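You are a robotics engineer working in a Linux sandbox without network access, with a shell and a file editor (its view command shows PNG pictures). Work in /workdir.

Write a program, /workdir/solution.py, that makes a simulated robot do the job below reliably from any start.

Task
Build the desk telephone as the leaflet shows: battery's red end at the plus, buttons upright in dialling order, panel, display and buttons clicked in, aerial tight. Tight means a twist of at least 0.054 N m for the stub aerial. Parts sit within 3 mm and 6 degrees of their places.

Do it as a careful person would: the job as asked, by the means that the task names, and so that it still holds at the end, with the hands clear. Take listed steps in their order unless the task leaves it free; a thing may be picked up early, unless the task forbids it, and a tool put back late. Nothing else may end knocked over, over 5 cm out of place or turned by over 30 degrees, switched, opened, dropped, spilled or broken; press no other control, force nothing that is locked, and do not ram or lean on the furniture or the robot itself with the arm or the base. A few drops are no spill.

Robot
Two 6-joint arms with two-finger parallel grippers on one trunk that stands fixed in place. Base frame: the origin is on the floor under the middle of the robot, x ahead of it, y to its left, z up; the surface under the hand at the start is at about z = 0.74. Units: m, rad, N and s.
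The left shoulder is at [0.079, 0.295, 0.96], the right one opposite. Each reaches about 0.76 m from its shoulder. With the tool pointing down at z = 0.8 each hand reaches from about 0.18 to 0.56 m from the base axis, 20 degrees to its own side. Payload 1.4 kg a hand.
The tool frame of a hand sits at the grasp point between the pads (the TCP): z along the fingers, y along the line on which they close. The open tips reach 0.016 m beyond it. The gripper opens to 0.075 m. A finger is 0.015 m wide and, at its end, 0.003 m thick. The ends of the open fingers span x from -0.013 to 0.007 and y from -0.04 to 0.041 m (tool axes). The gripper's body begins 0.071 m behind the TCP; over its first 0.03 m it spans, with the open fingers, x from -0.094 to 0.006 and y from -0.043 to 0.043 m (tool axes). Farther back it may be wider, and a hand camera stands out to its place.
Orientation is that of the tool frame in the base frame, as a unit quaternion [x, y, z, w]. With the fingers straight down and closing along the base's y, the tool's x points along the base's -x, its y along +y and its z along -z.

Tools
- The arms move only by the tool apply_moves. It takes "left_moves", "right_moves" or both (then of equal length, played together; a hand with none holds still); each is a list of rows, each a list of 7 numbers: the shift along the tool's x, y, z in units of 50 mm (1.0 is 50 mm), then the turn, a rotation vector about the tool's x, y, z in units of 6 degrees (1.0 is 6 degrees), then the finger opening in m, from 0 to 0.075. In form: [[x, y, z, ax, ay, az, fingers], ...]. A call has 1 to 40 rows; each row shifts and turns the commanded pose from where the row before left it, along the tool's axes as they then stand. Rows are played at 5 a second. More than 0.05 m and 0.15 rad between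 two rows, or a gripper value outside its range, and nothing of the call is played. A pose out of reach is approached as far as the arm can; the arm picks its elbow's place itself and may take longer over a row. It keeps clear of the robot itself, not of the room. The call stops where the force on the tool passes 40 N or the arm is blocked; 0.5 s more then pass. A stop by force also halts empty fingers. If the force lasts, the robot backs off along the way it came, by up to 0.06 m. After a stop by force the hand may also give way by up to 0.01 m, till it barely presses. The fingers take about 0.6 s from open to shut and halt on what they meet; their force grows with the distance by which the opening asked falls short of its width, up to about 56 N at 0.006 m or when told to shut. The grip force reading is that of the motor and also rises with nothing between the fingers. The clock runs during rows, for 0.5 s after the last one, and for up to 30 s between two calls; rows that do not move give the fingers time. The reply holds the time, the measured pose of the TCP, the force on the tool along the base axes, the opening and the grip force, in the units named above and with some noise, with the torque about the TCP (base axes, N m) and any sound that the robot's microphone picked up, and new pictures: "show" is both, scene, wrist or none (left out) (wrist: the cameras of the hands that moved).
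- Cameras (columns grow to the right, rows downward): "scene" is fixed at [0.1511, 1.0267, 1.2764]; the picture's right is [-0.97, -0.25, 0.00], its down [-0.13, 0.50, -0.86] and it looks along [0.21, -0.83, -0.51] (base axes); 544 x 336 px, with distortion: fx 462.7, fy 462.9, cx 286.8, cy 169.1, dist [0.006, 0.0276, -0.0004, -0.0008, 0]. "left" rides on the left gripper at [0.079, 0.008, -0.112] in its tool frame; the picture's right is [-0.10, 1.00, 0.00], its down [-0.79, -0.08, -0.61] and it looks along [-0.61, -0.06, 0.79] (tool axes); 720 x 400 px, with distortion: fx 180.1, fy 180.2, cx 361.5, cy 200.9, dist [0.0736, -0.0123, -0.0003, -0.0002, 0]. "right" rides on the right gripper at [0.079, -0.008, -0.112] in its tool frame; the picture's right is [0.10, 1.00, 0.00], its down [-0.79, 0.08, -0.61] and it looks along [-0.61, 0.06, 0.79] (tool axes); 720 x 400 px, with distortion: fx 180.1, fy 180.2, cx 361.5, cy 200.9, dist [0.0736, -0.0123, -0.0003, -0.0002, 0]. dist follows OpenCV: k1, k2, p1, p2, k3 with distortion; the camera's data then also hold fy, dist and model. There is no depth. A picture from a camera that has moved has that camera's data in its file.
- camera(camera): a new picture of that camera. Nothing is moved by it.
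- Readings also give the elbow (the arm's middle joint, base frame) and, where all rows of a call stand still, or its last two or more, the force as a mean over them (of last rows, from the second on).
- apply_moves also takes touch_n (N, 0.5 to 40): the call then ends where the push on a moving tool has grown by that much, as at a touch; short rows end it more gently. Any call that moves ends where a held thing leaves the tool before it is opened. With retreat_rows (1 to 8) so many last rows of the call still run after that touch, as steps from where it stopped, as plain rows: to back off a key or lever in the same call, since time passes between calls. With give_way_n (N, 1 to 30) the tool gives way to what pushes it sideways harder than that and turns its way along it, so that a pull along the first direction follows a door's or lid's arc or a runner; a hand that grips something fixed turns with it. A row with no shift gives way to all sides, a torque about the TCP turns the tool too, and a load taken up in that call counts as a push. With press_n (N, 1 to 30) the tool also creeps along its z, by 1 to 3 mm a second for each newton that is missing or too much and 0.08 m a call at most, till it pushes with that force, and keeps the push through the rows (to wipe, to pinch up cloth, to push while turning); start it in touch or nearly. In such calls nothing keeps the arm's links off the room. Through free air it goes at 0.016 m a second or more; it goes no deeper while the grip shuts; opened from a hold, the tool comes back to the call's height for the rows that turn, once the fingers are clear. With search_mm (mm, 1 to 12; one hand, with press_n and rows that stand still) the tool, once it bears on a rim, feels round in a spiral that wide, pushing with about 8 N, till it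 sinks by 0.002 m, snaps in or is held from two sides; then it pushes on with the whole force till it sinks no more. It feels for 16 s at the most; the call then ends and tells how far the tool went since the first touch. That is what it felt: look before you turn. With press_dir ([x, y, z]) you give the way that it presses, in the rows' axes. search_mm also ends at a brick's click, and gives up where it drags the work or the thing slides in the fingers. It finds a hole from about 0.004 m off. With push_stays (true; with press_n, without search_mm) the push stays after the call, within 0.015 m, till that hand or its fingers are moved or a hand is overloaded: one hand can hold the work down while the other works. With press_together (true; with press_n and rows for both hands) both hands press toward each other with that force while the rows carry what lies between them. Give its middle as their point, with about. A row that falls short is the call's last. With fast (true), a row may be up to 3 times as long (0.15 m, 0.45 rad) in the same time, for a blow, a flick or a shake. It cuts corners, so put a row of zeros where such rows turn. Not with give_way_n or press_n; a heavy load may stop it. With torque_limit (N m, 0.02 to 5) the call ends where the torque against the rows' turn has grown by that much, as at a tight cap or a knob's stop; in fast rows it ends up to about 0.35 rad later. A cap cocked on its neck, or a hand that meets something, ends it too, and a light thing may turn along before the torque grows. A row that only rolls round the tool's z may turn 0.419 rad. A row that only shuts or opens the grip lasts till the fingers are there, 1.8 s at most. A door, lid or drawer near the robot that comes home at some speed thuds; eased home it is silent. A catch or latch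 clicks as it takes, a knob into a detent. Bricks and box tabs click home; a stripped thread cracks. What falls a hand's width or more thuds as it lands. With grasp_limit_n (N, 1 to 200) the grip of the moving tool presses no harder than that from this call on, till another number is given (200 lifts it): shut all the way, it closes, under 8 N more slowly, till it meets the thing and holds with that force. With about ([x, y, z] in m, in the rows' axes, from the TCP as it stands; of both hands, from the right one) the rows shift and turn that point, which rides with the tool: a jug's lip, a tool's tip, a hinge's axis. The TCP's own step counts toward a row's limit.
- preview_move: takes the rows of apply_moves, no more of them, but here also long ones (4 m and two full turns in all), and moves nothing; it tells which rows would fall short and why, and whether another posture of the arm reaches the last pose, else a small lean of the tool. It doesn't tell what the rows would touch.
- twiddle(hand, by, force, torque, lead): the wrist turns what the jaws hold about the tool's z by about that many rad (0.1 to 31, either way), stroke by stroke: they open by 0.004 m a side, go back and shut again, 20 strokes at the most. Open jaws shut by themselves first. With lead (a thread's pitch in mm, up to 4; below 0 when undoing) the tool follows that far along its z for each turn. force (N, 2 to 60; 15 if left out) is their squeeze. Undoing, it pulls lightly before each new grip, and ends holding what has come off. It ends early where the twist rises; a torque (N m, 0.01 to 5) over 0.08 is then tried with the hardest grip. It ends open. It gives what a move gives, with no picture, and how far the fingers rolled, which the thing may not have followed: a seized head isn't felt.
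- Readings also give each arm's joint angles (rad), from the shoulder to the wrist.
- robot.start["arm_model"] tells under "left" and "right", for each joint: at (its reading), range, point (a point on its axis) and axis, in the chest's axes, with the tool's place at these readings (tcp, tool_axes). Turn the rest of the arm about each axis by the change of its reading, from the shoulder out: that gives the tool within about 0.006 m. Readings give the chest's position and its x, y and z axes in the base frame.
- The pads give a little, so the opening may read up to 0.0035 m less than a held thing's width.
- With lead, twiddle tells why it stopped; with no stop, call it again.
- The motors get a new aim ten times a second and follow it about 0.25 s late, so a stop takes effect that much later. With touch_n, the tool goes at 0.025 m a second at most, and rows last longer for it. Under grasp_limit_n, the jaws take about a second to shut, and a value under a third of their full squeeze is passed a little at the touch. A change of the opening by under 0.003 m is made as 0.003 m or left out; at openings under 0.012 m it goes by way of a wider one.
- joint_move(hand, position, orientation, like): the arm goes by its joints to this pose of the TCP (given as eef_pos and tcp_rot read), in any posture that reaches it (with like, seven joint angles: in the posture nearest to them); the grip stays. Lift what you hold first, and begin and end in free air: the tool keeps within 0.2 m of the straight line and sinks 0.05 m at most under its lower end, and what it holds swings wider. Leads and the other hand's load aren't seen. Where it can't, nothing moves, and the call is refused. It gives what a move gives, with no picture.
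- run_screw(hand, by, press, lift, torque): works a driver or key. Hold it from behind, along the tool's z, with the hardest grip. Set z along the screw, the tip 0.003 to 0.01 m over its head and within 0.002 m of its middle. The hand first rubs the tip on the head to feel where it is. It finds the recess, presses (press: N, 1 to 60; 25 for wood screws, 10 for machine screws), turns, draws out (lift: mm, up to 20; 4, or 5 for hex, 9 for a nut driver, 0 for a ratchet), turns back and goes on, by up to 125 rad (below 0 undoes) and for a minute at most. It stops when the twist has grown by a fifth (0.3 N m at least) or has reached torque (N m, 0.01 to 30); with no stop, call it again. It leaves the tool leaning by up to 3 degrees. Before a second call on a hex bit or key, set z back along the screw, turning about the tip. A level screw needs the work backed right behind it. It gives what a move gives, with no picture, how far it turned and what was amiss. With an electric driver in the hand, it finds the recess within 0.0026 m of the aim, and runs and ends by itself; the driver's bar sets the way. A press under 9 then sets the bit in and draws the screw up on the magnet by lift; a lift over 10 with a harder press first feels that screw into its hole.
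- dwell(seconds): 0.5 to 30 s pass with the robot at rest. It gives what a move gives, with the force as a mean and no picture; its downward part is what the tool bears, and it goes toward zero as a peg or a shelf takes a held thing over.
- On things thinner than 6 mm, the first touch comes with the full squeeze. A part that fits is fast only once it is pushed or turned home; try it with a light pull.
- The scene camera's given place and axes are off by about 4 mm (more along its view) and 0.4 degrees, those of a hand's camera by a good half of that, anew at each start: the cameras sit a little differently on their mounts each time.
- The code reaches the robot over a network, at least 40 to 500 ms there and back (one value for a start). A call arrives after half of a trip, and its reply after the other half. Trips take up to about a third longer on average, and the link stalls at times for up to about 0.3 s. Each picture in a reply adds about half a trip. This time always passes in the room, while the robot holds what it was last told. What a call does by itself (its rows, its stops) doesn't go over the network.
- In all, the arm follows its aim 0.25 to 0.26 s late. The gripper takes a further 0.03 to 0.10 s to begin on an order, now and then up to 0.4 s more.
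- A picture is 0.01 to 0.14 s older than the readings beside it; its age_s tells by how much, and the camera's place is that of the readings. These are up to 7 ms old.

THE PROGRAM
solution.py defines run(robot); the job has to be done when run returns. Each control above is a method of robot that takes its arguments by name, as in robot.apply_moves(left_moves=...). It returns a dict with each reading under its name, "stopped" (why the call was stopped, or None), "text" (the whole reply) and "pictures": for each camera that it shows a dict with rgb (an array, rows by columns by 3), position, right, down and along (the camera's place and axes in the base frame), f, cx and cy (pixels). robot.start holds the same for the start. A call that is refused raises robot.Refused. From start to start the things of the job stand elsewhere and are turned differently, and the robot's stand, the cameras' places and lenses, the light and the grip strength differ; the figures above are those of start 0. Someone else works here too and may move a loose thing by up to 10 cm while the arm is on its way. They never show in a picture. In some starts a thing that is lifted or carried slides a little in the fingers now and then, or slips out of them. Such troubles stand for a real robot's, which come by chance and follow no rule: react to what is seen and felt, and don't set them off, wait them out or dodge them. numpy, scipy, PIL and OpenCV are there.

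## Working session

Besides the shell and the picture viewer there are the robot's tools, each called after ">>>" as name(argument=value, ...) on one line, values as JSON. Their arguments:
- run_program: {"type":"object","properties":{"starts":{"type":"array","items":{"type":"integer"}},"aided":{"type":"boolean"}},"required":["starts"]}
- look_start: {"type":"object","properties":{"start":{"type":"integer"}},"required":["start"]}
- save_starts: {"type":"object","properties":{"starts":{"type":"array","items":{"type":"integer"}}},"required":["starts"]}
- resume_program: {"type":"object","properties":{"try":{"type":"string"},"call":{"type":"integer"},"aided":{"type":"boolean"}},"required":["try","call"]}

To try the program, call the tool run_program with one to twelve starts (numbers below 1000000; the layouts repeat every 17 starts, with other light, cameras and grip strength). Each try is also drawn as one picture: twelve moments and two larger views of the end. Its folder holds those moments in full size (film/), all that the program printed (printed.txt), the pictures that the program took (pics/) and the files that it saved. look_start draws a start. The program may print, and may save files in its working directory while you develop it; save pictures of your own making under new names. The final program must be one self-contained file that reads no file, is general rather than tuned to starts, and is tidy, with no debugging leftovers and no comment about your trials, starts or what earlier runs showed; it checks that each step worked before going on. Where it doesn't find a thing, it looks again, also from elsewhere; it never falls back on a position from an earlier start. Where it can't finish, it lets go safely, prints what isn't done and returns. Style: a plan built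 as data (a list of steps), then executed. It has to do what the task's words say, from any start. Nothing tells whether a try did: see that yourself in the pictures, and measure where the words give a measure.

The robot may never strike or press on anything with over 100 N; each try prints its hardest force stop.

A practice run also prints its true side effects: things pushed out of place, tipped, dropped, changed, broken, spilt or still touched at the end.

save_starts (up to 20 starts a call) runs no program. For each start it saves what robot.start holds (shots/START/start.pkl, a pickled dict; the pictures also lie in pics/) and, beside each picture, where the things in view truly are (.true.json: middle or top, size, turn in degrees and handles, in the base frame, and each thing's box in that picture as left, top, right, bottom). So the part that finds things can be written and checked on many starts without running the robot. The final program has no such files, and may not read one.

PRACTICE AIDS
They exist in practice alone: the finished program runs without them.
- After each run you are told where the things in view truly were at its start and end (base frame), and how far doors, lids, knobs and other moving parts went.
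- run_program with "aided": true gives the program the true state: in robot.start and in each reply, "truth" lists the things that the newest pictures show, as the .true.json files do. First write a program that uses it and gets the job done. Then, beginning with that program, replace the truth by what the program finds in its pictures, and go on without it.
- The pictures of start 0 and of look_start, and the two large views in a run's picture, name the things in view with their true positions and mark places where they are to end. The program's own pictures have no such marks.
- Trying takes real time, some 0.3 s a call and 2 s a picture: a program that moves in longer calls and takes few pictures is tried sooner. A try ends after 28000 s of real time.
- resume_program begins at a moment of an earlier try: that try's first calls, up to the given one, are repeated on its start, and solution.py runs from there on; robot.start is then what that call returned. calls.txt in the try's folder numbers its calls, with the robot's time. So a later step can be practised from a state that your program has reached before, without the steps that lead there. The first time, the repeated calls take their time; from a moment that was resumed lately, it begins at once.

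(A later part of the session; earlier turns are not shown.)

```bash
cd /workdir; cat src/g_parts.py src/l_route.py
```

```text
# ---------------------------------------------------------------- the parts (mm; origin at the bottom's middle)

MAT_TOP, MAT_THICKNESS = 0.746, 0.006
KEYS = {name: (-50 + 32 * column, 14 - 27 * row)
        for row, names in enumerate([["1", "2", "3", "call"], "456", "789", "*0#"])
        for column, name in enumerate(names)}


def mat_shape():
    shape = Shape(8.0)
    shape.box(-174.6, 174.6, -429.8, 429.8, -6, 0, edges=False)
    shape.loop(rectangle(0, 0, 349.2, 859.6), 0, (0, 1), (1, 0), ROUND, 0.5)
    shape.loop(rectangle(0, 0, 349.2, 859.6), -6, (0, -1), (1, 0), ROUND, 0.2)
    shape.loop(rectangle(0, 0, 336.2, 846.6), 0, (0, 1), (0, 1), LINE)
    return shape.done()


def base_shape():
    shape = Shape()
    shape.loop(rectangle(0, 0, 190, 180), 24, (0, 1), (1, 0))
    shape.loop(rectangle(0, 0, 190, 180), 0, (1, 0), (1, 0), weight=0.1)
    for x, y in rectangle(0, 0, 190, 180):
        shape.edge((x, y, 0), (x, y, 24), (x, 0, 0), (0, y, 0))
    shape.loop(rectangle(29, 0, 125.5, 173.5), 24, (0, 1), (-1, 0))
    shape.loop(rectangle(29, 0, 125.5, 173.5), 5, (0, 1), (-1, 0), HOLLOW, 0.5)
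    shape.ring(29, 0, 125.5, 173.5, 3.2, 0, 24)
    shape.box(-95, 95, -90, 90, 0, 5, edges=False)
    shape.box(-95, -34, -90, 90, 0, 16, edges=False)
    shape.box(-95, -34, -33.8, 33.8, 0, 24, edges=False)
    for y in (-59, 59):
        shape.pocket(-66, y, 45.4, 45.4, 24, 2.5)
        shape.loop(rectangle(-66, y, 45.4, 45.4), 16, (0, 1), (-1, 0), HOLLOW, 0.5)
        shape.ring(-66, y, 45.4, 45.4, 3, 0, 21.5)
        shape.ring(-66, y, 50.4, 50.4, 3.7, 0, 24)
    shape.mark(rectangle(2, -42, 52, 38), 9)
    shape.loop(rectangle(2, -42, 47, 33), 7.9, (-1, 1), (-1, 1))
    shape.mark(rectangle(58, -42, 44, 44), 9)
    shape.mark(circle(58, -42, 19.4, 32), 9)
    for x, y in itertools.product((-13, 71), (23, 65)):
        shape.lathe(x, y, [(4, 5), (4, 9)], foot=0)
    for x in (-14, 72):
        shape.lathe(x, 44, [(2, 5), (2, 14), (0.8, 16)], sides=12, foot=0)
    return shape.done()


def panel_shape():
    shape = Shape()
    shape.loop(rectangle(0, 0, 132, 180), 14, (0, 1), (1, 0))
    shape.loop(rectangle(0, 0, 132, 180), 4.4, (1, 0), (1, 0), weight=0.3)
    shape.box(-62, 62, -86, 86, 0, 4.4, edges=False)
    shape.box(-66, 66, -90, 90, 4.4, 7, edges=False)
    for x, y in KEYS.values():
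        shape.pocket(x, y, 20.6, 14.6, 14, 1.2)
        shape.loop(rectangle(x, y, 20.6, 14.6), 7, (0, 1), (-1, 0), HOLLOW, 0.5)
    for y0, y1 in ((-90, -74.3), (-59.7, -47.3), (-32.7, -20.3), (-5.7, 6.7), (21.3, 90)):
        shape.box(-66, 66, y0, y1, 7, 13, edges=False)
    for x0, x1, y1 in ((-66, -60.3, 22), (-39.7, -28.3, 22), (-7.7, 3.7, 22), (24.3, 35.7, 22), (56.3, 66, 22),
                       (35, 57, 6.7)):
        shape.box(x0, x1, -90, y1, 7, 13, edges=False)
    shape.loop(rectangle(-14, 60, 88, 40), 24, (0, 1), (1, 0))
    shape.loop(rectangle(-14, 60, 88, 40), 14, (0, 1), (1, 0), HOLLOW, 0.5)
    shape.pocket(-14, 60, 80.7, 32.7, 24, 1.3)
    shape.loop(rectangle(-14, 60, 80.7, 32.7), 14, (0, 1), (-1, 0), HOLLOW, 0.5)
    shape.ring(-14, 60, 80.7, 32.7, 3.6, 13, 22.9)
    shape.lathe(50, 74, [(3, 13), (3, 20), (2, 21)], sides=12, foot=0)
    return shape.done()


def battery_shape():
    shape = Shape(2.0)
    shape.box(-23, 23, -16, 16, 0, 12, foot=0.3)
    shape.edge((8.3, -16, 12), (8.3, 16, 12), UP, UP)
    return shape.done()


def speaker_shape():
    shape = Shape(2.0)
    shape.lathe(0, 0, [(18, 0), (18, 3.7)], sides=24, foot=0.5)
    shape.lathe(0, 0, [(11, 3.7), (11, 14)], sides=20, foot=0.1)
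    return shape.done()


def board_shape():
    shape = Shape()
    shape.box(-50, 50, -28, 28, 0, 1.6, foot=0.3)
    shape.box(-17, 17, -14, 14, 1.6, 10.6, foot=0.1)
    for x in (-43, 43):
        shape.mark(circle(x, 0, 2.7, 8), 1.6, 0.7)
    return shape.done()


def display_shape():
    shape = Shape()
    shape.box(-40, 40, -16, 16, 0, 18, foot=0.3)
    shape.mark(rectangle(0, 3.8, 72.7, 20.3), 18)
    shape.mark(rectangle(0, -10.3, 31.7, 3.3), 18)
    return shape.done()


def button_shape():
    shape = Shape(1.5)
    shape.box(-10, 10, -7, 7, 0, 17)
    return shape.done()


def aerial_shape():
    shape = Shape(2.0)
    shape.lathe(0, 0, [(9.2, 0), (9.2, 14)], sides=20)
    shape.lathe(0, 0, [(7.1, 14), (6.5, 67)], sides=20, foot=0)
    return shape.done()


def handset_shape():
    shape = Shape()
    for y in (-59, 59):
        shape.rounded(-22.1, 22.1, y - 22.1, y + 22.1, 0, 27, 4.9, foot=0.3)
    shape.rounded(-19, 19, -76.2, 76.2, 19.6, 36, 5.9)
    return shape.done()


def rails_shape():
    shape = Shape()
    shape.box(-50, 50, -28, 28, -8, 0)
    return shape.done()


def spot_shape():
    shape = Shape()
    shape.box(-1, 1, -1, 1, -1, 0)
    return shape.done()


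def seat(x, y, z):
    return shift(x * MM, y * MM, z * MM)


def grips(tip, closing, width, pitches, cost=0.0, back=0.0, floor=-99.0):
    """Ways to hold a part, each as (the tool's pose in the part's frame, the width between the fingers, a cost).

    The fingertips lie round the point `tip`, drawn `back` along the fingers and kept above `floor`, and close along
    the part's axis `closing`. At pitch 0 they come from above; a greater pitch leans the hand toward its camera.
    """
    down = {"x": spin("z", 90), "y": spin("z", 0), "z": spin("x", 90)}[closing] @ spin("y", 180)
    return [(seat(*tip[:2], max(tip[2], floor + 6.4 * abs(np.sin(pitch * DEG)))) @ down @ spin("z", flip)
             @ spin("y", -pitch) @ shift(z=-TIP - back * MM), width * MM, cost) for flip in (0, 180) for pitch in pitches]


class Kind:
    """What parts of one sort have in common.

    `paint` lists patches (middle and size, in mm) with their tint, and `sides` the ways they may lie, each with the
    height where their outline is crispest. Turned about their upright by one of the `twins` (degrees), they are as
    before. They may be let go on the mat while they still lean by `slack` degrees.
    """

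    def __init__(self, shape, ways, paint=(), sides=(), twins=(0,), slack=0):
        self.shape, self.sides = shape, sides
        ways = [(tool, width, cost) for tool, width, cost in ways
                if shape.distance(apply(tool, hand_points(75)[1])).min() > 0.008
                and (not width or shape.distance(apply(tool, hand_points(round(width / MM))[0])).min() > 0)]
        self.tools, self.widths, self.costs = map(np.array, zip(*ways))
        self.twins = np.array([spin("z", degrees) for degrees in twins])
        self.paint = [((middle + grid(*[(-0.5, 0, 0.5)] * 3) * size) * MM, tint) for middle, size, tint in paint]
        tips = self.tools @ shift(z=TIP)
        between = np.linalg.inv(tips)[:, None] @ tips
        tilts = np.degrees(np.arccos(np.clip(between[..., 2, 2], -1, 1)))
        tilts[(between[..., 1, 1] < 0.999) | (abs(between[..., :3, 3]).max(-1) > 0.002) | (tilts > slack + 1)] = np.inf
        self.neighbours, self.tilts = np.argsort(tilts)[:, :5], np.sort(tilts)[:, :5]


LEANS, ALL_ROUND, UPRIGHT = range(-30, 41, 10), range(-180, 180, 10), np.eye(4)
MAT = mat_shape()
BASE = Kind(base_shape(), grips((-64.4, 0, 12), "x", 61.3, LEANS, 0.3) + grips((93.4, 0, 10), "x", 3.3, LEANS, 0.2)
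            + grips((0, 88.4, 10), "y", 3.3, LEANS) + grips((0, -88.4, 11), "y", 3.3, LEANS),
            [((0, 0, 15), (160, 150, 0), PALE)], [(UPRIGHT, 24)])
PANEL = Kind(panel_shape(), grips((-8, 60, 16.5), "y", 40, LEANS, floor=15)
             + grips((28.2, 60, 16.5), "x", 3.6, LEANS, 0.5, floor=15),
             [((0, 0, 14), (110, 160, 0), DARK)], [(UPRIGHT, 14)])
BATTERY = Kind(battery_shape(), grips((0, 0, 6.5), "y", 32, LEANS) + grips((0, 0, 6.5), "x", 46, LEANS, 0.1),
               [((-7, 0, 12), (26, 25, 0), GREEN), ((16, 0, 12), (8, 24, 0), RED)], [(UPRIGHT, 12)], slack=10)
SPEAKER = Kind(speaker_shape(), grips((0, 0, 7), "y", 22, LEANS, floor=5),
               [((0, 0, 14), (10, 10, 0), OTHER), ((0, 0, 4), (22, 22, 0), OTHER)], [(UPRIGHT, 3)], range(0, 360, 15), 10)
BOARD = Kind(board_shape(), grips((0, 0, 4.5), "y", 28, LEANS, floor=2.8)
             + grips((0, 0, 4.5), "x", 34, LEANS, 0.05, floor=2.8),
             [((side * 35, 0, 1.6), (20, 44, 0), GREEN) for side in (-1, 1)], [(shift(z=0.008), 9), (UPRIGHT, 3)],
             slack=10)
DISPLAY = Kind(display_shape(), grips((0, 0, 12.5), "y", 32, LEANS, floor=11.7),
               [((0, 4, 18), (60, 12, 0), PALE)] + [((side * 28, -11, 18), (14, 4, 0), DARK) for side in (-1, 1)],
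               [(UPRIGHT, 17)], slack=10)
BUTTON = Kind(button_shape(), grips((0, 0, 8.5), "x", 20, ALL_ROUND, 0.0, 1.5)
              + grips((0, 0, 8.5), "y", 14, ALL_ROUND, 0.05, 1.5) + grips((0, 0, 8.5), "z", 17, ALL_ROUND, 0.1, 1.5),
              [((0, 0, 8.5), (16, 10, 13), BRIGHT)], [(UPRIGHT, 17), (spin("x", 90), 14), (spin("y", 90), 20)], slack=20)
AERIAL = Kind(aerial_shape(), grips((0, 0, 35), "x", 13.6, [0]) + grips((0, 0, 38), "x", 13.6, [-55, -45, 45, 55])
              + grips((0, 0, 32), "x", 13.8, [-125, -110, -90, -70, 70, 90, 110, 125], 0.0, -3.0),
              [((0, 0, 34), (6, 6, 58), DARK)], [(spin("x", 92.5), 9), (UPRIGHT, 9)], range(0, 360, 15))
HANDSET = Kind(handset_shape(), [way for y, width in ((0, 38), (-20, 38), (20, 38), (-50, 44.2), (50, 44.2))
                                 for way in grips((0, y, 14), "x", width, LEANS, abs(y) / 60, floor=13)],
               [((0, 0, 36), (24, 140, 0), PALE)], [(UPRIGHT, 29)], (0, 180))
CASED = Kind(BASE.shape.joined(PANEL.shape, seat(29, 0, 19.8)), grips((-91.8, 59, 18), "x", 6.3, [0]),
             [((-64, 0, 24), (50, 160, 0), PALE), ((29, 0, 34), (120, 160, 0), DARK)], [(UPRIGHT, 29)])
SPOT = Kind(spot_shape(), grips((0, 0, 0), "y", 0, LEANS, floor=0), twins=range(0, 180, 15))


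class Part(Body):
    """A part with its `seat` in the base's frame, which it enters `depth` (mm) before it is home.

    One that clicks in has a `spot` to press on. `misses` counts the pictures in a row that have not borne it out,
    `fumbles` the times that the fingers have failed to take it, and `screwed` how far (rad) it has been screwed on.
    """

    def __init__(self, name, kind, place=None, depth=0, spot=None):
        super().__init__(kind.shape, None)
        self.name, self.kind, self.seat, self.depth, self.spot = name, kind, place, depth * MM, spot
        self.fitted, self.raised, self.leeway = False, 0.0, None
        self.misses, self.fumbles, self.screwed, self.last_seen = 0, 0, 0.0, None
        self.evidence, self.margins = np.zeros((len(KEYS), 4)), (0, 0)

    def lose(self, near):
        """Forgets where the part is and how it lies, but for a point that it should be near."""
        self.T, self.last_seen, self.misses = None, near, 0
        self.evidence, self.margins = 0 * self.evidence, (0, 0)

    def trust(self, within):
        """Lets the part count as a landmark that lies `within` so many mm of where it is believed."""
        A = lever(pose(self.middle), self.T)
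        self.leeway = A @ spread(within, within * MM / max(self.shape.radius, 0.03) / DEG) @ A.T


def all_parts():
    parts = [Part("base", BASE), Part("speaker", SPEAKER, seat(58, -42, 5), 4),
             Part("battery", BATTERY, seat(2, -42, 5), 4), Part("board", BOARD, seat(29, 44, 9), 7),
             Part("panel", PANEL, seat(29, 0, 19.8), 4.4, seat(-2, 0.5, 14)),
             Part("display", DISPLAY, seat(15, 60, 33.8), 10, seat(0, 0, 18)),
             Part("aerial", AERIAL, seat(79, 74, 35.3), 5.5), Part("handset", HANDSET, seat(-66, 0, 16), 8)]
    parts += [Part("button " + key, BUTTON, seat(29 + x, y, 26.8), 7, seat(0, 0, 17)) for key, (x, y) in KEYS.items()]
    return {part.name: part for part in parts}


# ---------------------------------------------------------------- choosing grips, and places to grip anew

HOVER = 0.03
SPANS = range(30, 106, 15)
Hop = collections.namedtuple("Hop", "cost arm start grip end release")


class Stuck(Trouble):
    """No grip will do for a part as it lies."""


def effort(world, arm, relief, kind, poses, spare, seated=False):
    """For each pose of a part and each of its grips, what it costs the arm to hold it so (inf where it can't).

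    The fingers are taken to stand `spare` (m) wider than the part.
    """
    tools = poses[:, None] @ kind.tools
    lean = np.degrees(np.arccos(np.clip(-tools[..., 2, 2], -1, 1)))
    steepest = 60 if kind is AERIAL and not seated else 46 if not seated else 2 if kind is AERIAL else 32
    steepest, costs = steepest + 4 * world.daring * (steepest > 2), np.full(lean.shape, np.inf)
    rise = shift(z=0.055 / (1 + world.daring) if kind is AERIAL and seated else HOVER)
    for width in np.unique(kind.widths):
        index = np.nonzero((lean < steepest) & (abs(tools[..., 2, 1]) < 0.4) & (kind.widths == width))
        q, room = arm.calibration.postures(tools[index])
        room += 0.04 * world.daring
        index, q, room = tuple(i[room > 0.02] for i in index), q[room > 0.02], room[room > 0.02]
        if len(q):
            room = np.minimum(room, arm.calibration.postures(rise @ tools[index])[1] + 0.04 * world.daring)
            free = relief.clearance(arm, tools[index], q, min(OPEN, width + spare)) + 0.0015 * world.daring
            cost = ((1.0 if seated else 0.4) * (lean[index] / 40) ** 2 + 8 * np.maximum(0, 0.25 - room) ** 2
                    + 0.3 * np.maximum(0, 1 - free / 0.004) + kind.costs[index[1]])
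            costs[index] = np.where((room > 0.01) & (free > (-0.001 if seated else 0.0005)), cost, np.inf)
    return costs


def free_places(world, relief, part):
    """Poses on the mat where the part can be set down: as it lies now, or on a side that is nearer to upright."""
    shape = part.shape
    now = laid_flat(shape, part.T)
    sides = [laid_flat(shape, T) for T in (np.eye(4), spin("x", 90), spin("x", -90))]
    sides = [now] * int(now[2, 2] < 0.5) + sides[:3 if now[2, 2] < -0.5 else 1]
    step, turn = (0.025, 20) if part.kind in (BUTTON, AERIAL, SPEAKER) else (0.015, 15)
    spots = grid(np.arange(-0.15, 0.1, step), np.arange(-0.405, 0.41, step)) + world.mat.T[:2, 3]
    turns = np.array([spin("z", yaw) for yaw in range(0, 360, turn)])
    poses = (np.array([shift(x, y, MAT_TOP) for x, y in spots])[:, None] @ turns).reshape(-1, 4, 4)
    places = []
    for side in sides:
        side = shift(*-apply(side, shape.middle)[:2]) @ side
        outline = apply(side, grid(*(np.linspace(a, b, 2 + int((b - a) / 0.02)) for a, b in zip(shape.low, shape.high))))
        outline = np.unique(np.round(outline * [1, 1, 0], 4), axis=0)
        borne = outline * (0.4 if part.kind in (BOARD, DISPLAY) else 1.0)
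        corners = borne @ poses[:, :3, :3].transpose(0, 2, 1) + poses[:, None, :3, 3] - world.mat.T[:3, 3]
        on_mat = (abs(corners[..., :2]) < MAT.high[:2] + (0.006 if part is world.phone else -0.008)).all((1, 2))
        places.append(poses[on_mat & (relief.over("coarse", poses, outline) > -MM)] @ shift(z=-MAT_TOP) @ side)
    return np.concatenate(places)


def toppling(kind, costs):
    """Setting-down costs, given that a part may be let go leaning a little. Also returns the grips to pose by."""
    options = costs[:, kind.neighbours] + kind.tilts / 40
    return options.min(2), kind.neighbours[np.arange(costs.shape[1]), options.argmin(2)]


def first_hop(world, part, goal, seated=True):
    """The first of the fewest and easiest carries that bring a part to a goal.

    `start` and `end` are the part's poses before and after the carry. `release` is None if that ends at
    the goal, else the grip whose tool pose is used to set the part down.
    """
    kind, arms = part.kind, list(world.arms.values())
    reliefs = [world.relief(arm, but=[part]) for arm in arms]
    starts, goals = part.T @ kind.twins, goal @ kind.twins

    def table(poses, spare, seated=False):
        return np.array([effort(world, arm, relief, kind, poses, spare, seated) for arm, relief in zip(arms, reliefs)])

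    picking, ending = table(starts, 0.012), table(goals, 0.004, seated)
    if not np.isfinite(ending.min()):
        raise Trouble(f"no hand gets at the place for the {part.name}")
    holding, ends, releases = ending.min(1), goals[ending.argmin(1)], np.full(ending.shape[::2], -1)
    if (picking.min(1) + holding).min() > 1.8:
        places = free_places(world, world.relief(None, but=[part]), part)
        spots = places[:, :2, 3]
        detour = np.linalg.norm(spots - part.T[:2, 3], axis=1) + np.linalg.norm(spots - goal[:2, 3], axis=1)
        crowded = reliefs[0].maps["links"][reliefs[0].cells(places[:, :3, 3])] > MAT_TOP + MM
        taking = table(places, 0.012)
        setting, posed = map(np.array, zip(*(toppling(kind, costs) for costs in taking)))
        for _ in range(3):
            onward = (taking + holding[:, None]).min((0, 2))
            if len(kind.twins) > 2:
                spot = np.unique(spots.round(3), axis=0, return_inverse=True)[1]
                onward = minimum(onward, spot, spot)
            total = setting + (onward + 1.0 + detour + 0.15 * crowded)[:, None]
            best, better = total.argmin(1), total.min(1) < holding
            holding = np.minimum(holding, total.min(1))
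            ends[better] = places[best[better]]
            releases[better] = np.take_along_axis(posed, best[:, None], 1)[:, 0][better]
    total = picking + holding[:, None]
    a, twin, grip = np.unravel_index(total.argmin(), total.shape)
    if not np.isfinite(total.min()):
        raise Stuck(f"no way is open to move the {part.name}")
    return Hop(total.min(), arms[a], starts[twin], grip, ends[a, grip], releases[a, grip] if releases[a, grip] >= 0 else None)


def stroke_efforts(world, arm, relief, seats):
    """For strokes of each of the `SPANS`, each pose of the aerial's seat and each of its twins, taken clockwise: what
    it costs the arm to turn the aerial on from there."""
    poses = (seats[:, None] @ AERIAL.twins[::-1]).reshape(-1, 4, 4)
    costs = effort(world, arm, relief, AERIAL, poses, 0.018, True)[:, 0].reshape(len(seats), -1)
    return np.array([np.max([np.roll(costs, -k, axis=1) for k in range(span // 15 + 1)], axis=0) + 45 / (span - 10)
                     for span in SPANS])


def bench_place(world):
    """The place for the base where the hands get at all the seats most easily, or None if it is best left alone."""
    phone, arms = world.phone, list(world.arms.values())
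    bare = Relief(world.mat, [])
    places = np.concatenate([[phone.T], free_places(world, world.relief(None, but=[phone]), phone)])
    costs = np.min([stroke_efforts(world, arm, bare, places @ world.parts["aerial"].seat)[1:].min((0, 2))
                    for arm in arms], axis=0)
    for name in ("speaker", "battery", "board", "panel", "display", "handset",
                 "button 1", "button call", "button *", "button #"):
        part, open_ = world.parts[name], np.isfinite(costs)
        weight = 3 if part.kind is BUTTON else 1
        seats = places[open_] @ part.seat
        twins = part.kind.twins[::max(1, len(part.kind.twins) // 8)]
        efforts = np.array([[effort(world, arm, bare, part.kind, seats @ twin, 0.004, True).min(1) for twin in twins]
                            for arm in arms])
        costs[open_] += weight * efforts.min((0, 1))
    note('bench', len(places), 'now %.2f' % costs[0], 'best', np.sort(costs)[:3])  #D
    costs[1:] += 0.7 + np.linalg.norm(places[1:, :2, 3] - phone.T[:2, 3], axis=1)
    order = np.argsort(costs)
    firsts = np.unique([round(yaw_of(T)) for T in places[order]], return_index=True)[1]
    best, board = (np.inf, 0), world.parts["board"]
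    for k in order[np.sort(firsts)][:10]:
        if costs[k] >= best[0]:
            break
        try:
            cost = costs[k] + (first_hop(world, phone, places[k], False).cost if k else 0)
            phone.T = places[k]
            best = min(best, (cost + first_hop(world, board, phone.T @ board.seat).cost, k))
            note('   choice', k, places[k][:2, 3], round(yaw_of(places[k])), round(costs[k], 2), round(cost, 2), best)  #D
        except Trouble:
            continue
        finally:
            phone.T = places[0]
    k = best[1] if np.isfinite(best[0]) else order[0]
    return places[k] if k else None
```

```bash
cd /workdir; cat dev/harness.py dev/replay.py; ls runs | tail -30; ls runs/$(ls runs | tail -1) | head -20; df -h /workdir | tail -1
```

```text
import pickle, time, traceback, io, zlib, base64, resource
class Rec:
    "logs every call without its pixels"
    now = None
    def __init__(s, robot): s.r, s.start, s.Refused, s.log, s.n = robot, robot.start, robot.Refused, [], 0; Rec.now = s
    def __getattr__(s, name):
        def call(**kw):
            r = getattr(s.r, name)(**kw); s.n += 1
            s.log.append((name, kw, {**r, 'pictures': {k: {a: b for a, b in p.items() if a != 'rgb'} for k, p in r.get('pictures', {}).items()}}))
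            return r
        return call
np.set_printoptions(precision=2, suppress=True, linewidth=170)
NOTES = []
def note(*a): NOTES.append(' '.join(map(str, ('#%d' % Rec.now.n, *a))))
def mmdeg(d): return (np.asarray(d)/np.repeat([MM,DEG],3)).round(1)
def extra(r):
    return ' | '.join(l for l in r['text'].split('\n') if not re.match(r'(t:|left|right|chest|truth|picture)',l))[:400]
class Pk(pickle.Pickler):
    def persistent_id(s, o):
        if o is Rec.now: return ('robot',)
        for k, v in globals().items() if isinstance(o, (Kind, Shape, type)) else ():
            if v is o and (not isinstance(o, type) or o.__module__ == __name__): return ('g', k)
            if isinstance(v, Kind) and v.shape is o: return ('s', k)
        if isinstance(o, dict) and 'rgb' in o: return ('none',)
class Unpk(pickle.Unpickler):
    def persistent_load(s, p):
        return Rec.now if p[0] == 'robot' else globals()[p[1]] if p[0] == 'g' else globals()[p[1]].shape if p[0] == 's' else None
STATES = {}
_carry_out = carry_out
def carry_out(world, step):
    if step is not PLAN[0]:
        try:
            f = io.BytesIO(); Pk(f).dump((step.title, world)); STATES.setdefault(Rec.now.n, (step.title, zlib.compress(f.getvalue())))
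        except Exception as e: note('no state', repr(e))
    note('STEP', step.title)
    return _carry_out(world, step)
def resumed(robot):
    title, world = Unpk(io.BytesIO(zlib.decompress(base64.b85decode(STATE)))).load()
    for name, fresh in all_parts().items():
        for k, v in vars(fresh).items():
            if k in ('seat', 'depth', 'spot') or not hasattr(world.parts[name], k): setattr(world.parts[name], k, v)
    globals().get('prepare', lambda world: None)(world)
    steps = PLAN[[s.title for s in PLAN].index(title):]
    for step in steps[:globals().get('STEPS', 99)]:
        if not carry_out(world, step):
            carry_out(world, PLAN[-1]); print('Not done:', step.title); return
    print('resumed to the end')
def run(robot):
    R = Rec(robot); t = time.process_time()
    try: (resumed if 'STATE' in globals() else main)(R)
    except Exception: note(traceback.format_exc()); print(traceback.format_exc()[-300:])
    finally:
        print('calls', R.n, 'cpu %.0f' % (time.process_time()-t), 'MB', resource.getrusage(0).ru_maxrss // 1024)
        pickle.dump((robot.start, R.log), open('rec.pkl', 'wb')); open('notes.txt', 'w').write('\n'.join(NOTES) + '\n')
        pickle.dump(STATES, open('states.pkl', 'wb'))
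"Replays a recorded run through its own solution.py; snapshots of the world at each call"
import sys,glob,pickle,copy,cv2,numpy as np,types,io,contextlib,os
sys.path.insert(0,'/workdir/dev'); from pv import files
class End(BaseException): pass
class Fake:
    class Refused(Exception): pass
    def __init__(s,d,stop=None):
        s.start,s.log=pickle.load(open(d+'/rec.pkl','rb')); s.F=files(d); s.k=0; s.stop=stop; s.hook=None
    def __getattr__(s,name):
        def call(**kw):
            if s.hook: s.hook(s.k,name,kw)
            if s.k>=len(s.log) or s.k==s.stop: raise End()
            n,kw0,r=s.log[s.k]; s.k+=1
            if n!=name: print('diverged at',s.k,n,name); raise End()
            r=copy.deepcopy(r)
            for p in r.get('pictures',{}).values(): p['rgb']=cv2.imread(s.F[s.k])[...,::-1].copy()
            return r
        return call
def rundir(run): return sorted(glob.glob(f'/workdir/runs/{run}*'))[0]
def module(d):
    m=types.ModuleType('sol'); sys.modules['sol']=m; exec(compile(open(d+'/solution.py').read(),d+'/solution.py','exec'),m.__dict__); return m
028_start57
029_start57
030_start57
031_start57
032_start102
032_start103
032_start104
032_start105
032_start106
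032_start107
032_start108
032_start109
033_start109
033_start110
033_start111
033_start112
033_start113
033_start114
034_start115
034_start116
034_start117
034_start118
034_start120
034_start121
035_start122
035_start124
035_start126
035_start127
035_start128
035_start129
calls.txt
film
film.png
notes.txt
pics
printed.txt
rec.pkl
solution.py
states.pkl
/dev/vda        252G  6.1G   76G   8% /
```

```bash
cd /workdir; cat src/a_geo.py src/b_shape.py | head -215; sed -n 95,140p src/ka_read.py
```

```text
import collections
import copy
import functools
import itertools
import re

import cv2
import numpy as np
from scipy import fft
from scipy.linalg import block_diag
from scipy.ndimage import minimum
from scipy.optimize import linear_sum_assignment
from scipy.spatial import ConvexHull
from scipy.spatial.transform import Rotation

MM = 0.001
DEG = np.pi / 180
UP = np.array([0.0, 0.0, 1.0])


# ---------------------------------------------------------------- poses (4 x 4 matrices)

def unit(v):
    return v / (np.linalg.norm(v, axis=-1, keepdims=True) + 1e-12)


def rotation(vector):
    return cv2.Rodrigues(np.asarray(vector, float))[0]


def rotvec(matrix):
    return Rotation.from_matrix(matrix[:3, :3]).as_rotvec()


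def pose(position=(0, 0, 0), turn=None):
    T = np.eye(4)
    T[:3, 3] = position
    if turn is not None:
        T[:3, :3] = turn
    return T


def shift(x=0.0, y=0.0, z=0.0):
    return pose((x, y, z))


def spin(axis, degrees):
    return pose(turn=rotation(np.eye(3)["xyz".index(axis)] * degrees * DEG))


def flat_pose(x, y, z, yaw):
    return shift(x, y, z) @ spin("z", yaw)


def inverse(T):
    return pose(-T[:3, :3].T @ T[:3, 3], T[:3, :3].T)


def apply(T, points):
    return np.asarray(points, float) @ T[:3, :3].T + T[:3, 3]


def nudge(T, d):
    """T shifted by d[:3] and turned by d[3:] about its own origin, both in the outer axes."""
    return pose(T[:3, 3] + d[:3], rotation(d[3:]) @ T[:3, :3])


def gap(A, B):
    """The nudge that takes B to A."""
    return np.r_[A[:3, 3] - B[:3, 3], rotvec(A[:3, :3] @ B[:3, :3].T)]


def yaw_of(T):
    return np.degrees(np.arctan2(T[1, 0], T[0, 0]))


def wrap(degrees, period=360.0):
    return (degrees + period / 2) % period - period / 2


def angle_between(a, b):
    return np.degrees(np.arccos(np.clip(np.dot(unit(a), unit(b)), -1, 1)))


# ---------------------------------------------------------------- shapes (built in mm, kept in m)

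SHARP, HOLLOW, ROUND, LINE = 0, 1, 2, 3


class Shape:
    """A thing as the edges that a camera sees on it and the convex solids that hide what is behind."""

    def __init__(self, spacing=3.0):
        self.spacing = spacing
        self.rows = []
        self.solids = []
        self.corners = []

    def edge(self, a, b, normal_a, normal_b, kind=SHARP, weight=1.0):
        a, b = np.array(a, float), np.array(b, float)
        length = np.linalg.norm(b - a)
        count = max(1, int(round(length / self.spacing)))
        margin = min(1.0, 0.25 * length) / length
        for f in margin + (1 - 2 * margin) * (np.arange(count) + 0.5) / count:
            self.rows.append(np.r_[(a + f * (b - a)) * MM, unit(b - a), unit(np.array(normal_a, float)),
                                   unit(np.array(normal_b, float)), kind, weight])

    def solid(self, points, edges=True, smooth=0.0, foot=1.0, weight=1.0):
        """A convex solid. Creases under `smooth` degrees show only in outline; `foot` weighs the lowest edges."""
        points = np.array(points, float)
        hull = ConvexHull(points)
        planes = np.unique(np.round(hull.equations, 5), axis=0)
        self.solids.append(planes * [1, 1, 1, MM])
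        self.corners.append(points[hull.vertices] * MM)
        if not edges:
            return
        lowest = points[:, 2].min() + 1e-6
        for i, (face, neighbours) in enumerate(zip(hull.simplices, hull.neighbors)):
            for k, j in enumerate(neighbours):
                crease = angle_between(hull.equations[i, :3], hull.equations[j, :3])
                a, b = points[np.delete(face, k)]
                share = weight * (foot if max(a[2], b[2]) < lowest else 1.0)
                if j > i and crease > 0.5 and share > 0:
                    self.edge(a, b, hull.equations[i, :3], hull.equations[j, :3],
                              ROUND if crease < smooth else SHARP, share)

    def box(self, x0, x1, y0, y1, z0, z1, **style):
        self.solid(list(itertools.product((x0, x1), (y0, y1), (z0, z1))), **style)

    def lathe(self, x, y, profile, sides=16, **style):
        self.solid([(*p, z) for r, z in profile for p in circle(x, y, r, sides)], smooth=400 / sides, **style)

    def rounded(self, x0, x1, y0, y1, z0, z1, r, **style):
        turns = np.radians([0, 30, 60, 90])
        ball = [(np.cos(a) * np.cos(b), np.sin(a) * np.cos(b), np.sin(b)) for a in turns for b in turns]
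        points = [(x + sx * r * u, y + sy * r * v, z + sz * r * w) for u, v, w in ball
                  for x, sx in ((x0 + r, -1), (x1 - r, 1)) for y, sy in ((y0 + r, -1), (y1 - r, 1))
                  for z, sz in ((z0 + r, -1), (z1 - r, 1))]
        self.solid(np.unique(np.round(points, 6), axis=0), smooth=60, **style)

    def loop(self, outline, z, before, after, kind=SHARP, weight=1.0):
        """Edges round an outline; the two faces' normals are given as (outward, upward)."""
        for a, b in zip(outline, np.roll(outline, -1, axis=0)):
            out = unit(np.array([b[1] - a[1], a[0] - b[0], 0.0]))
            self.edge((*a, z), (*b, z), before[0] * out + before[1] * UP, after[0] * out + after[1] * UP,
                      kind, weight)

    def mark(self, outline, z, weight=1.0):
        self.loop(outline, z, (0, 1), (0, 1), weight=weight)

    def pocket(self, x, y, width, length, top, chamfer, weight=1.0):
        self.loop(rectangle(x, y, width + 2 * chamfer, length + 2 * chamfer), top, (0, 1), (-1, 1), weight=weight)
        self.loop(rectangle(x, y, width, length), top - chamfer, (-1, 1), (-1, 1), weight=weight)

    def ring(self, x, y, width, length, wall, z0, z1):
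        """Four walls round a hollow of that width and length; they hide things but bring no edges."""
        for side in (-1, 1):
            self.box(x + side * width / 2, x + side * (width / 2 + wall), y - length / 2 - wall,
                     y + length / 2 + wall, z0, z1, edges=False)
            self.box(x - width / 2, x + width / 2, y + side * length / 2, y + side * (length / 2 + wall), z0, z1,
                     edges=False)

    def joined(self, other, T):
        """This shape with another one fixed to it at T."""
        both, turn = Shape(self.spacing), T[:3, :3].T
        rows = np.array(other.rows)
        both.rows = self.rows + list(np.c_[apply(T, rows[:, :3]), rows[:, 3:12] @ block_diag(turn, turn, turn),
                                           rows[:, 12], rows[:, 13] * other.spacing / self.spacing])
        both.solids = self.solids + [planes @ inverse(T) for planes in other.solids]
        both.corners = self.corners + [apply(T, corners) for corners in other.corners]
        return both.done()

    def done(self):
        rows = np.array(self.rows).reshape(-1, 14)
        self.points, self.tangents, self.normal_a, self.normal_b = (rows[:, i:i + 3] for i in (0, 3, 6, 9))
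        self.kind, self.weight = rows[:, 12], rows[:, 13]
        self.hull = np.vstack(self.corners)
        self.low, self.high = self.hull.min(0), self.hull.max(0)
        self.middle, self.radius = (self.low + self.high) / 2, np.linalg.norm(self.high - self.low) / 2
        return self

    def facing(self, eye):
        """Which edge points face an eye that is given in the shape's own frame."""
        sight = unit(eye - self.points)
        a, b = (sight * self.normal_a).sum(1), (sight * self.normal_b).sum(1)
        return np.select([self.kind == SHARP, self.kind == ROUND],
                         [np.maximum(a, b) > 0.03, a * b < 0], np.minimum(a, b) > 0.03)

    def hides(self, eye, points, grow=-0.15 * MM):
        """Which of the points lie behind the shape for that eye."""
        hidden = np.zeros(len(points), bool)
        near = np.linalg.norm(np.cross(unit(points - eye), self.middle - eye), axis=1) < self.radius + grow
        for planes in self.solids if near.any() else ():
            at_eye = (planes[:, :3] @ eye + planes[:, 3] - grow)[:, None]
            at_point = planes[:, :3] @ points[near].T + planes[:, 3:] - grow
            crossing = at_eye / (at_eye - at_point + 1e-15)
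            enter = np.where(at_eye > 0, np.where(at_point < 0, crossing, 2.0), 0.0).max(0)
            leave = np.where((at_eye <= 0) & (at_point > 0), crossing, 1.0).min(0)
            hidden[near] |= enter < leave
        return hidden

    def distance(self, points):
        """Roughly how far each point (of an array of any layout) lies outside the shape."""
        return np.min([(points @ planes[:, :3].T + planes[:, 3]).max(-1) for planes in self.solids], axis=0)


def rectangle(x, y, width, length):
    return np.array([(-1, -1), (1, -1), (1, 1), (-1, 1)]) * [width / 2, length / 2] + [x, y]


def circle(x, y, radius, sides=16):
    turns = (np.arange(sides) + 0.5) * 2 * np.pi / sides
    return np.c_[x + radius * np.cos(turns), y + radius * np.sin(turns)]
    return len(light) * abs(np.linalg.det(scale)) / 12 * np.log((light @ light + grain) / (misfits + grain))


def read_button(view, part):
    """Adds what a picture shows to a button's evidence for each key and each of the four ways round."""
    if np.linalg.norm(view.T[:3, 3] - part.middle) > 0.25 or not view.shows(part.middle[None])[0]:
        return
    own = copy.copy(view)
    own.blockers = [body for body in view.blockers if body is not part]
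    seen = Body(part.shape, part.T, spread(1.5, 1))
    if adjust([own], [seen], (1.5, 1, 1))[0][0] < 0.35:
        return
    green = view.tints(view.sample(apply(seen.T, BUTTON.paint[0][0])[None], view.tones))[..., GREEN].mean()
    part.evidence[list(KEYS).index("call")] += CERTAIN * np.clip(4 * green - 1, -1, 1)
    for end in (0, 2):
        votes = [legible(own, part, seen.T @ flip) for flip in FLIPS[end:end + 2]]
        if votes[0] is not None and votes[1] is not None:
            floor = max(np.max(votes), 0) - CERTAIN
            part.evidence[:, end:end + 2] += np.maximum(np.transpose(votes), floor) - max(floor, 0)


def name_buttons(world):
    """Gives the loose buttons the names and the ways round that suit the evidence best.

    Each gets `margins`: by how much it is sure which end is its top, and which button it is and which way it faces.
    """
    loose = [part for part in world.parts.values() if part.kind is BUTTON and not part.fitted]
    places = [(part.name, part.seat) for part in loose]
    keys = [list(KEYS).index(name.split()[1]) for name, _ in places]
    scores = np.array([part.evidence.max(1)[keys] for part in loose]).reshape(len(loose), len(loose))

    def best(table):
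        pairs = linear_sum_assignment(table, maximize=True)
        return pairs[1], table[pairs].sum()

    choice, total = best(scores)
    for k, (part, j) in enumerate(zip(loose, choice)):
        part.name, part.seat = places[j]
        world.parts[part.name] = part
        way = part.evidence[keys[j]].argmax()
        part.evidence = part.evidence[:, np.arange(4) ^ way]
        part.T = part.T if part.T is None else part.T @ FLIPS[way]
        others = scores.copy()
        others[k, j] -= 1000
        own = part.evidence[keys[j]]
        part.margins = own[0] - own[2:].max(), min(own[0] - own[1:].max(), total - best(others)[1])
```

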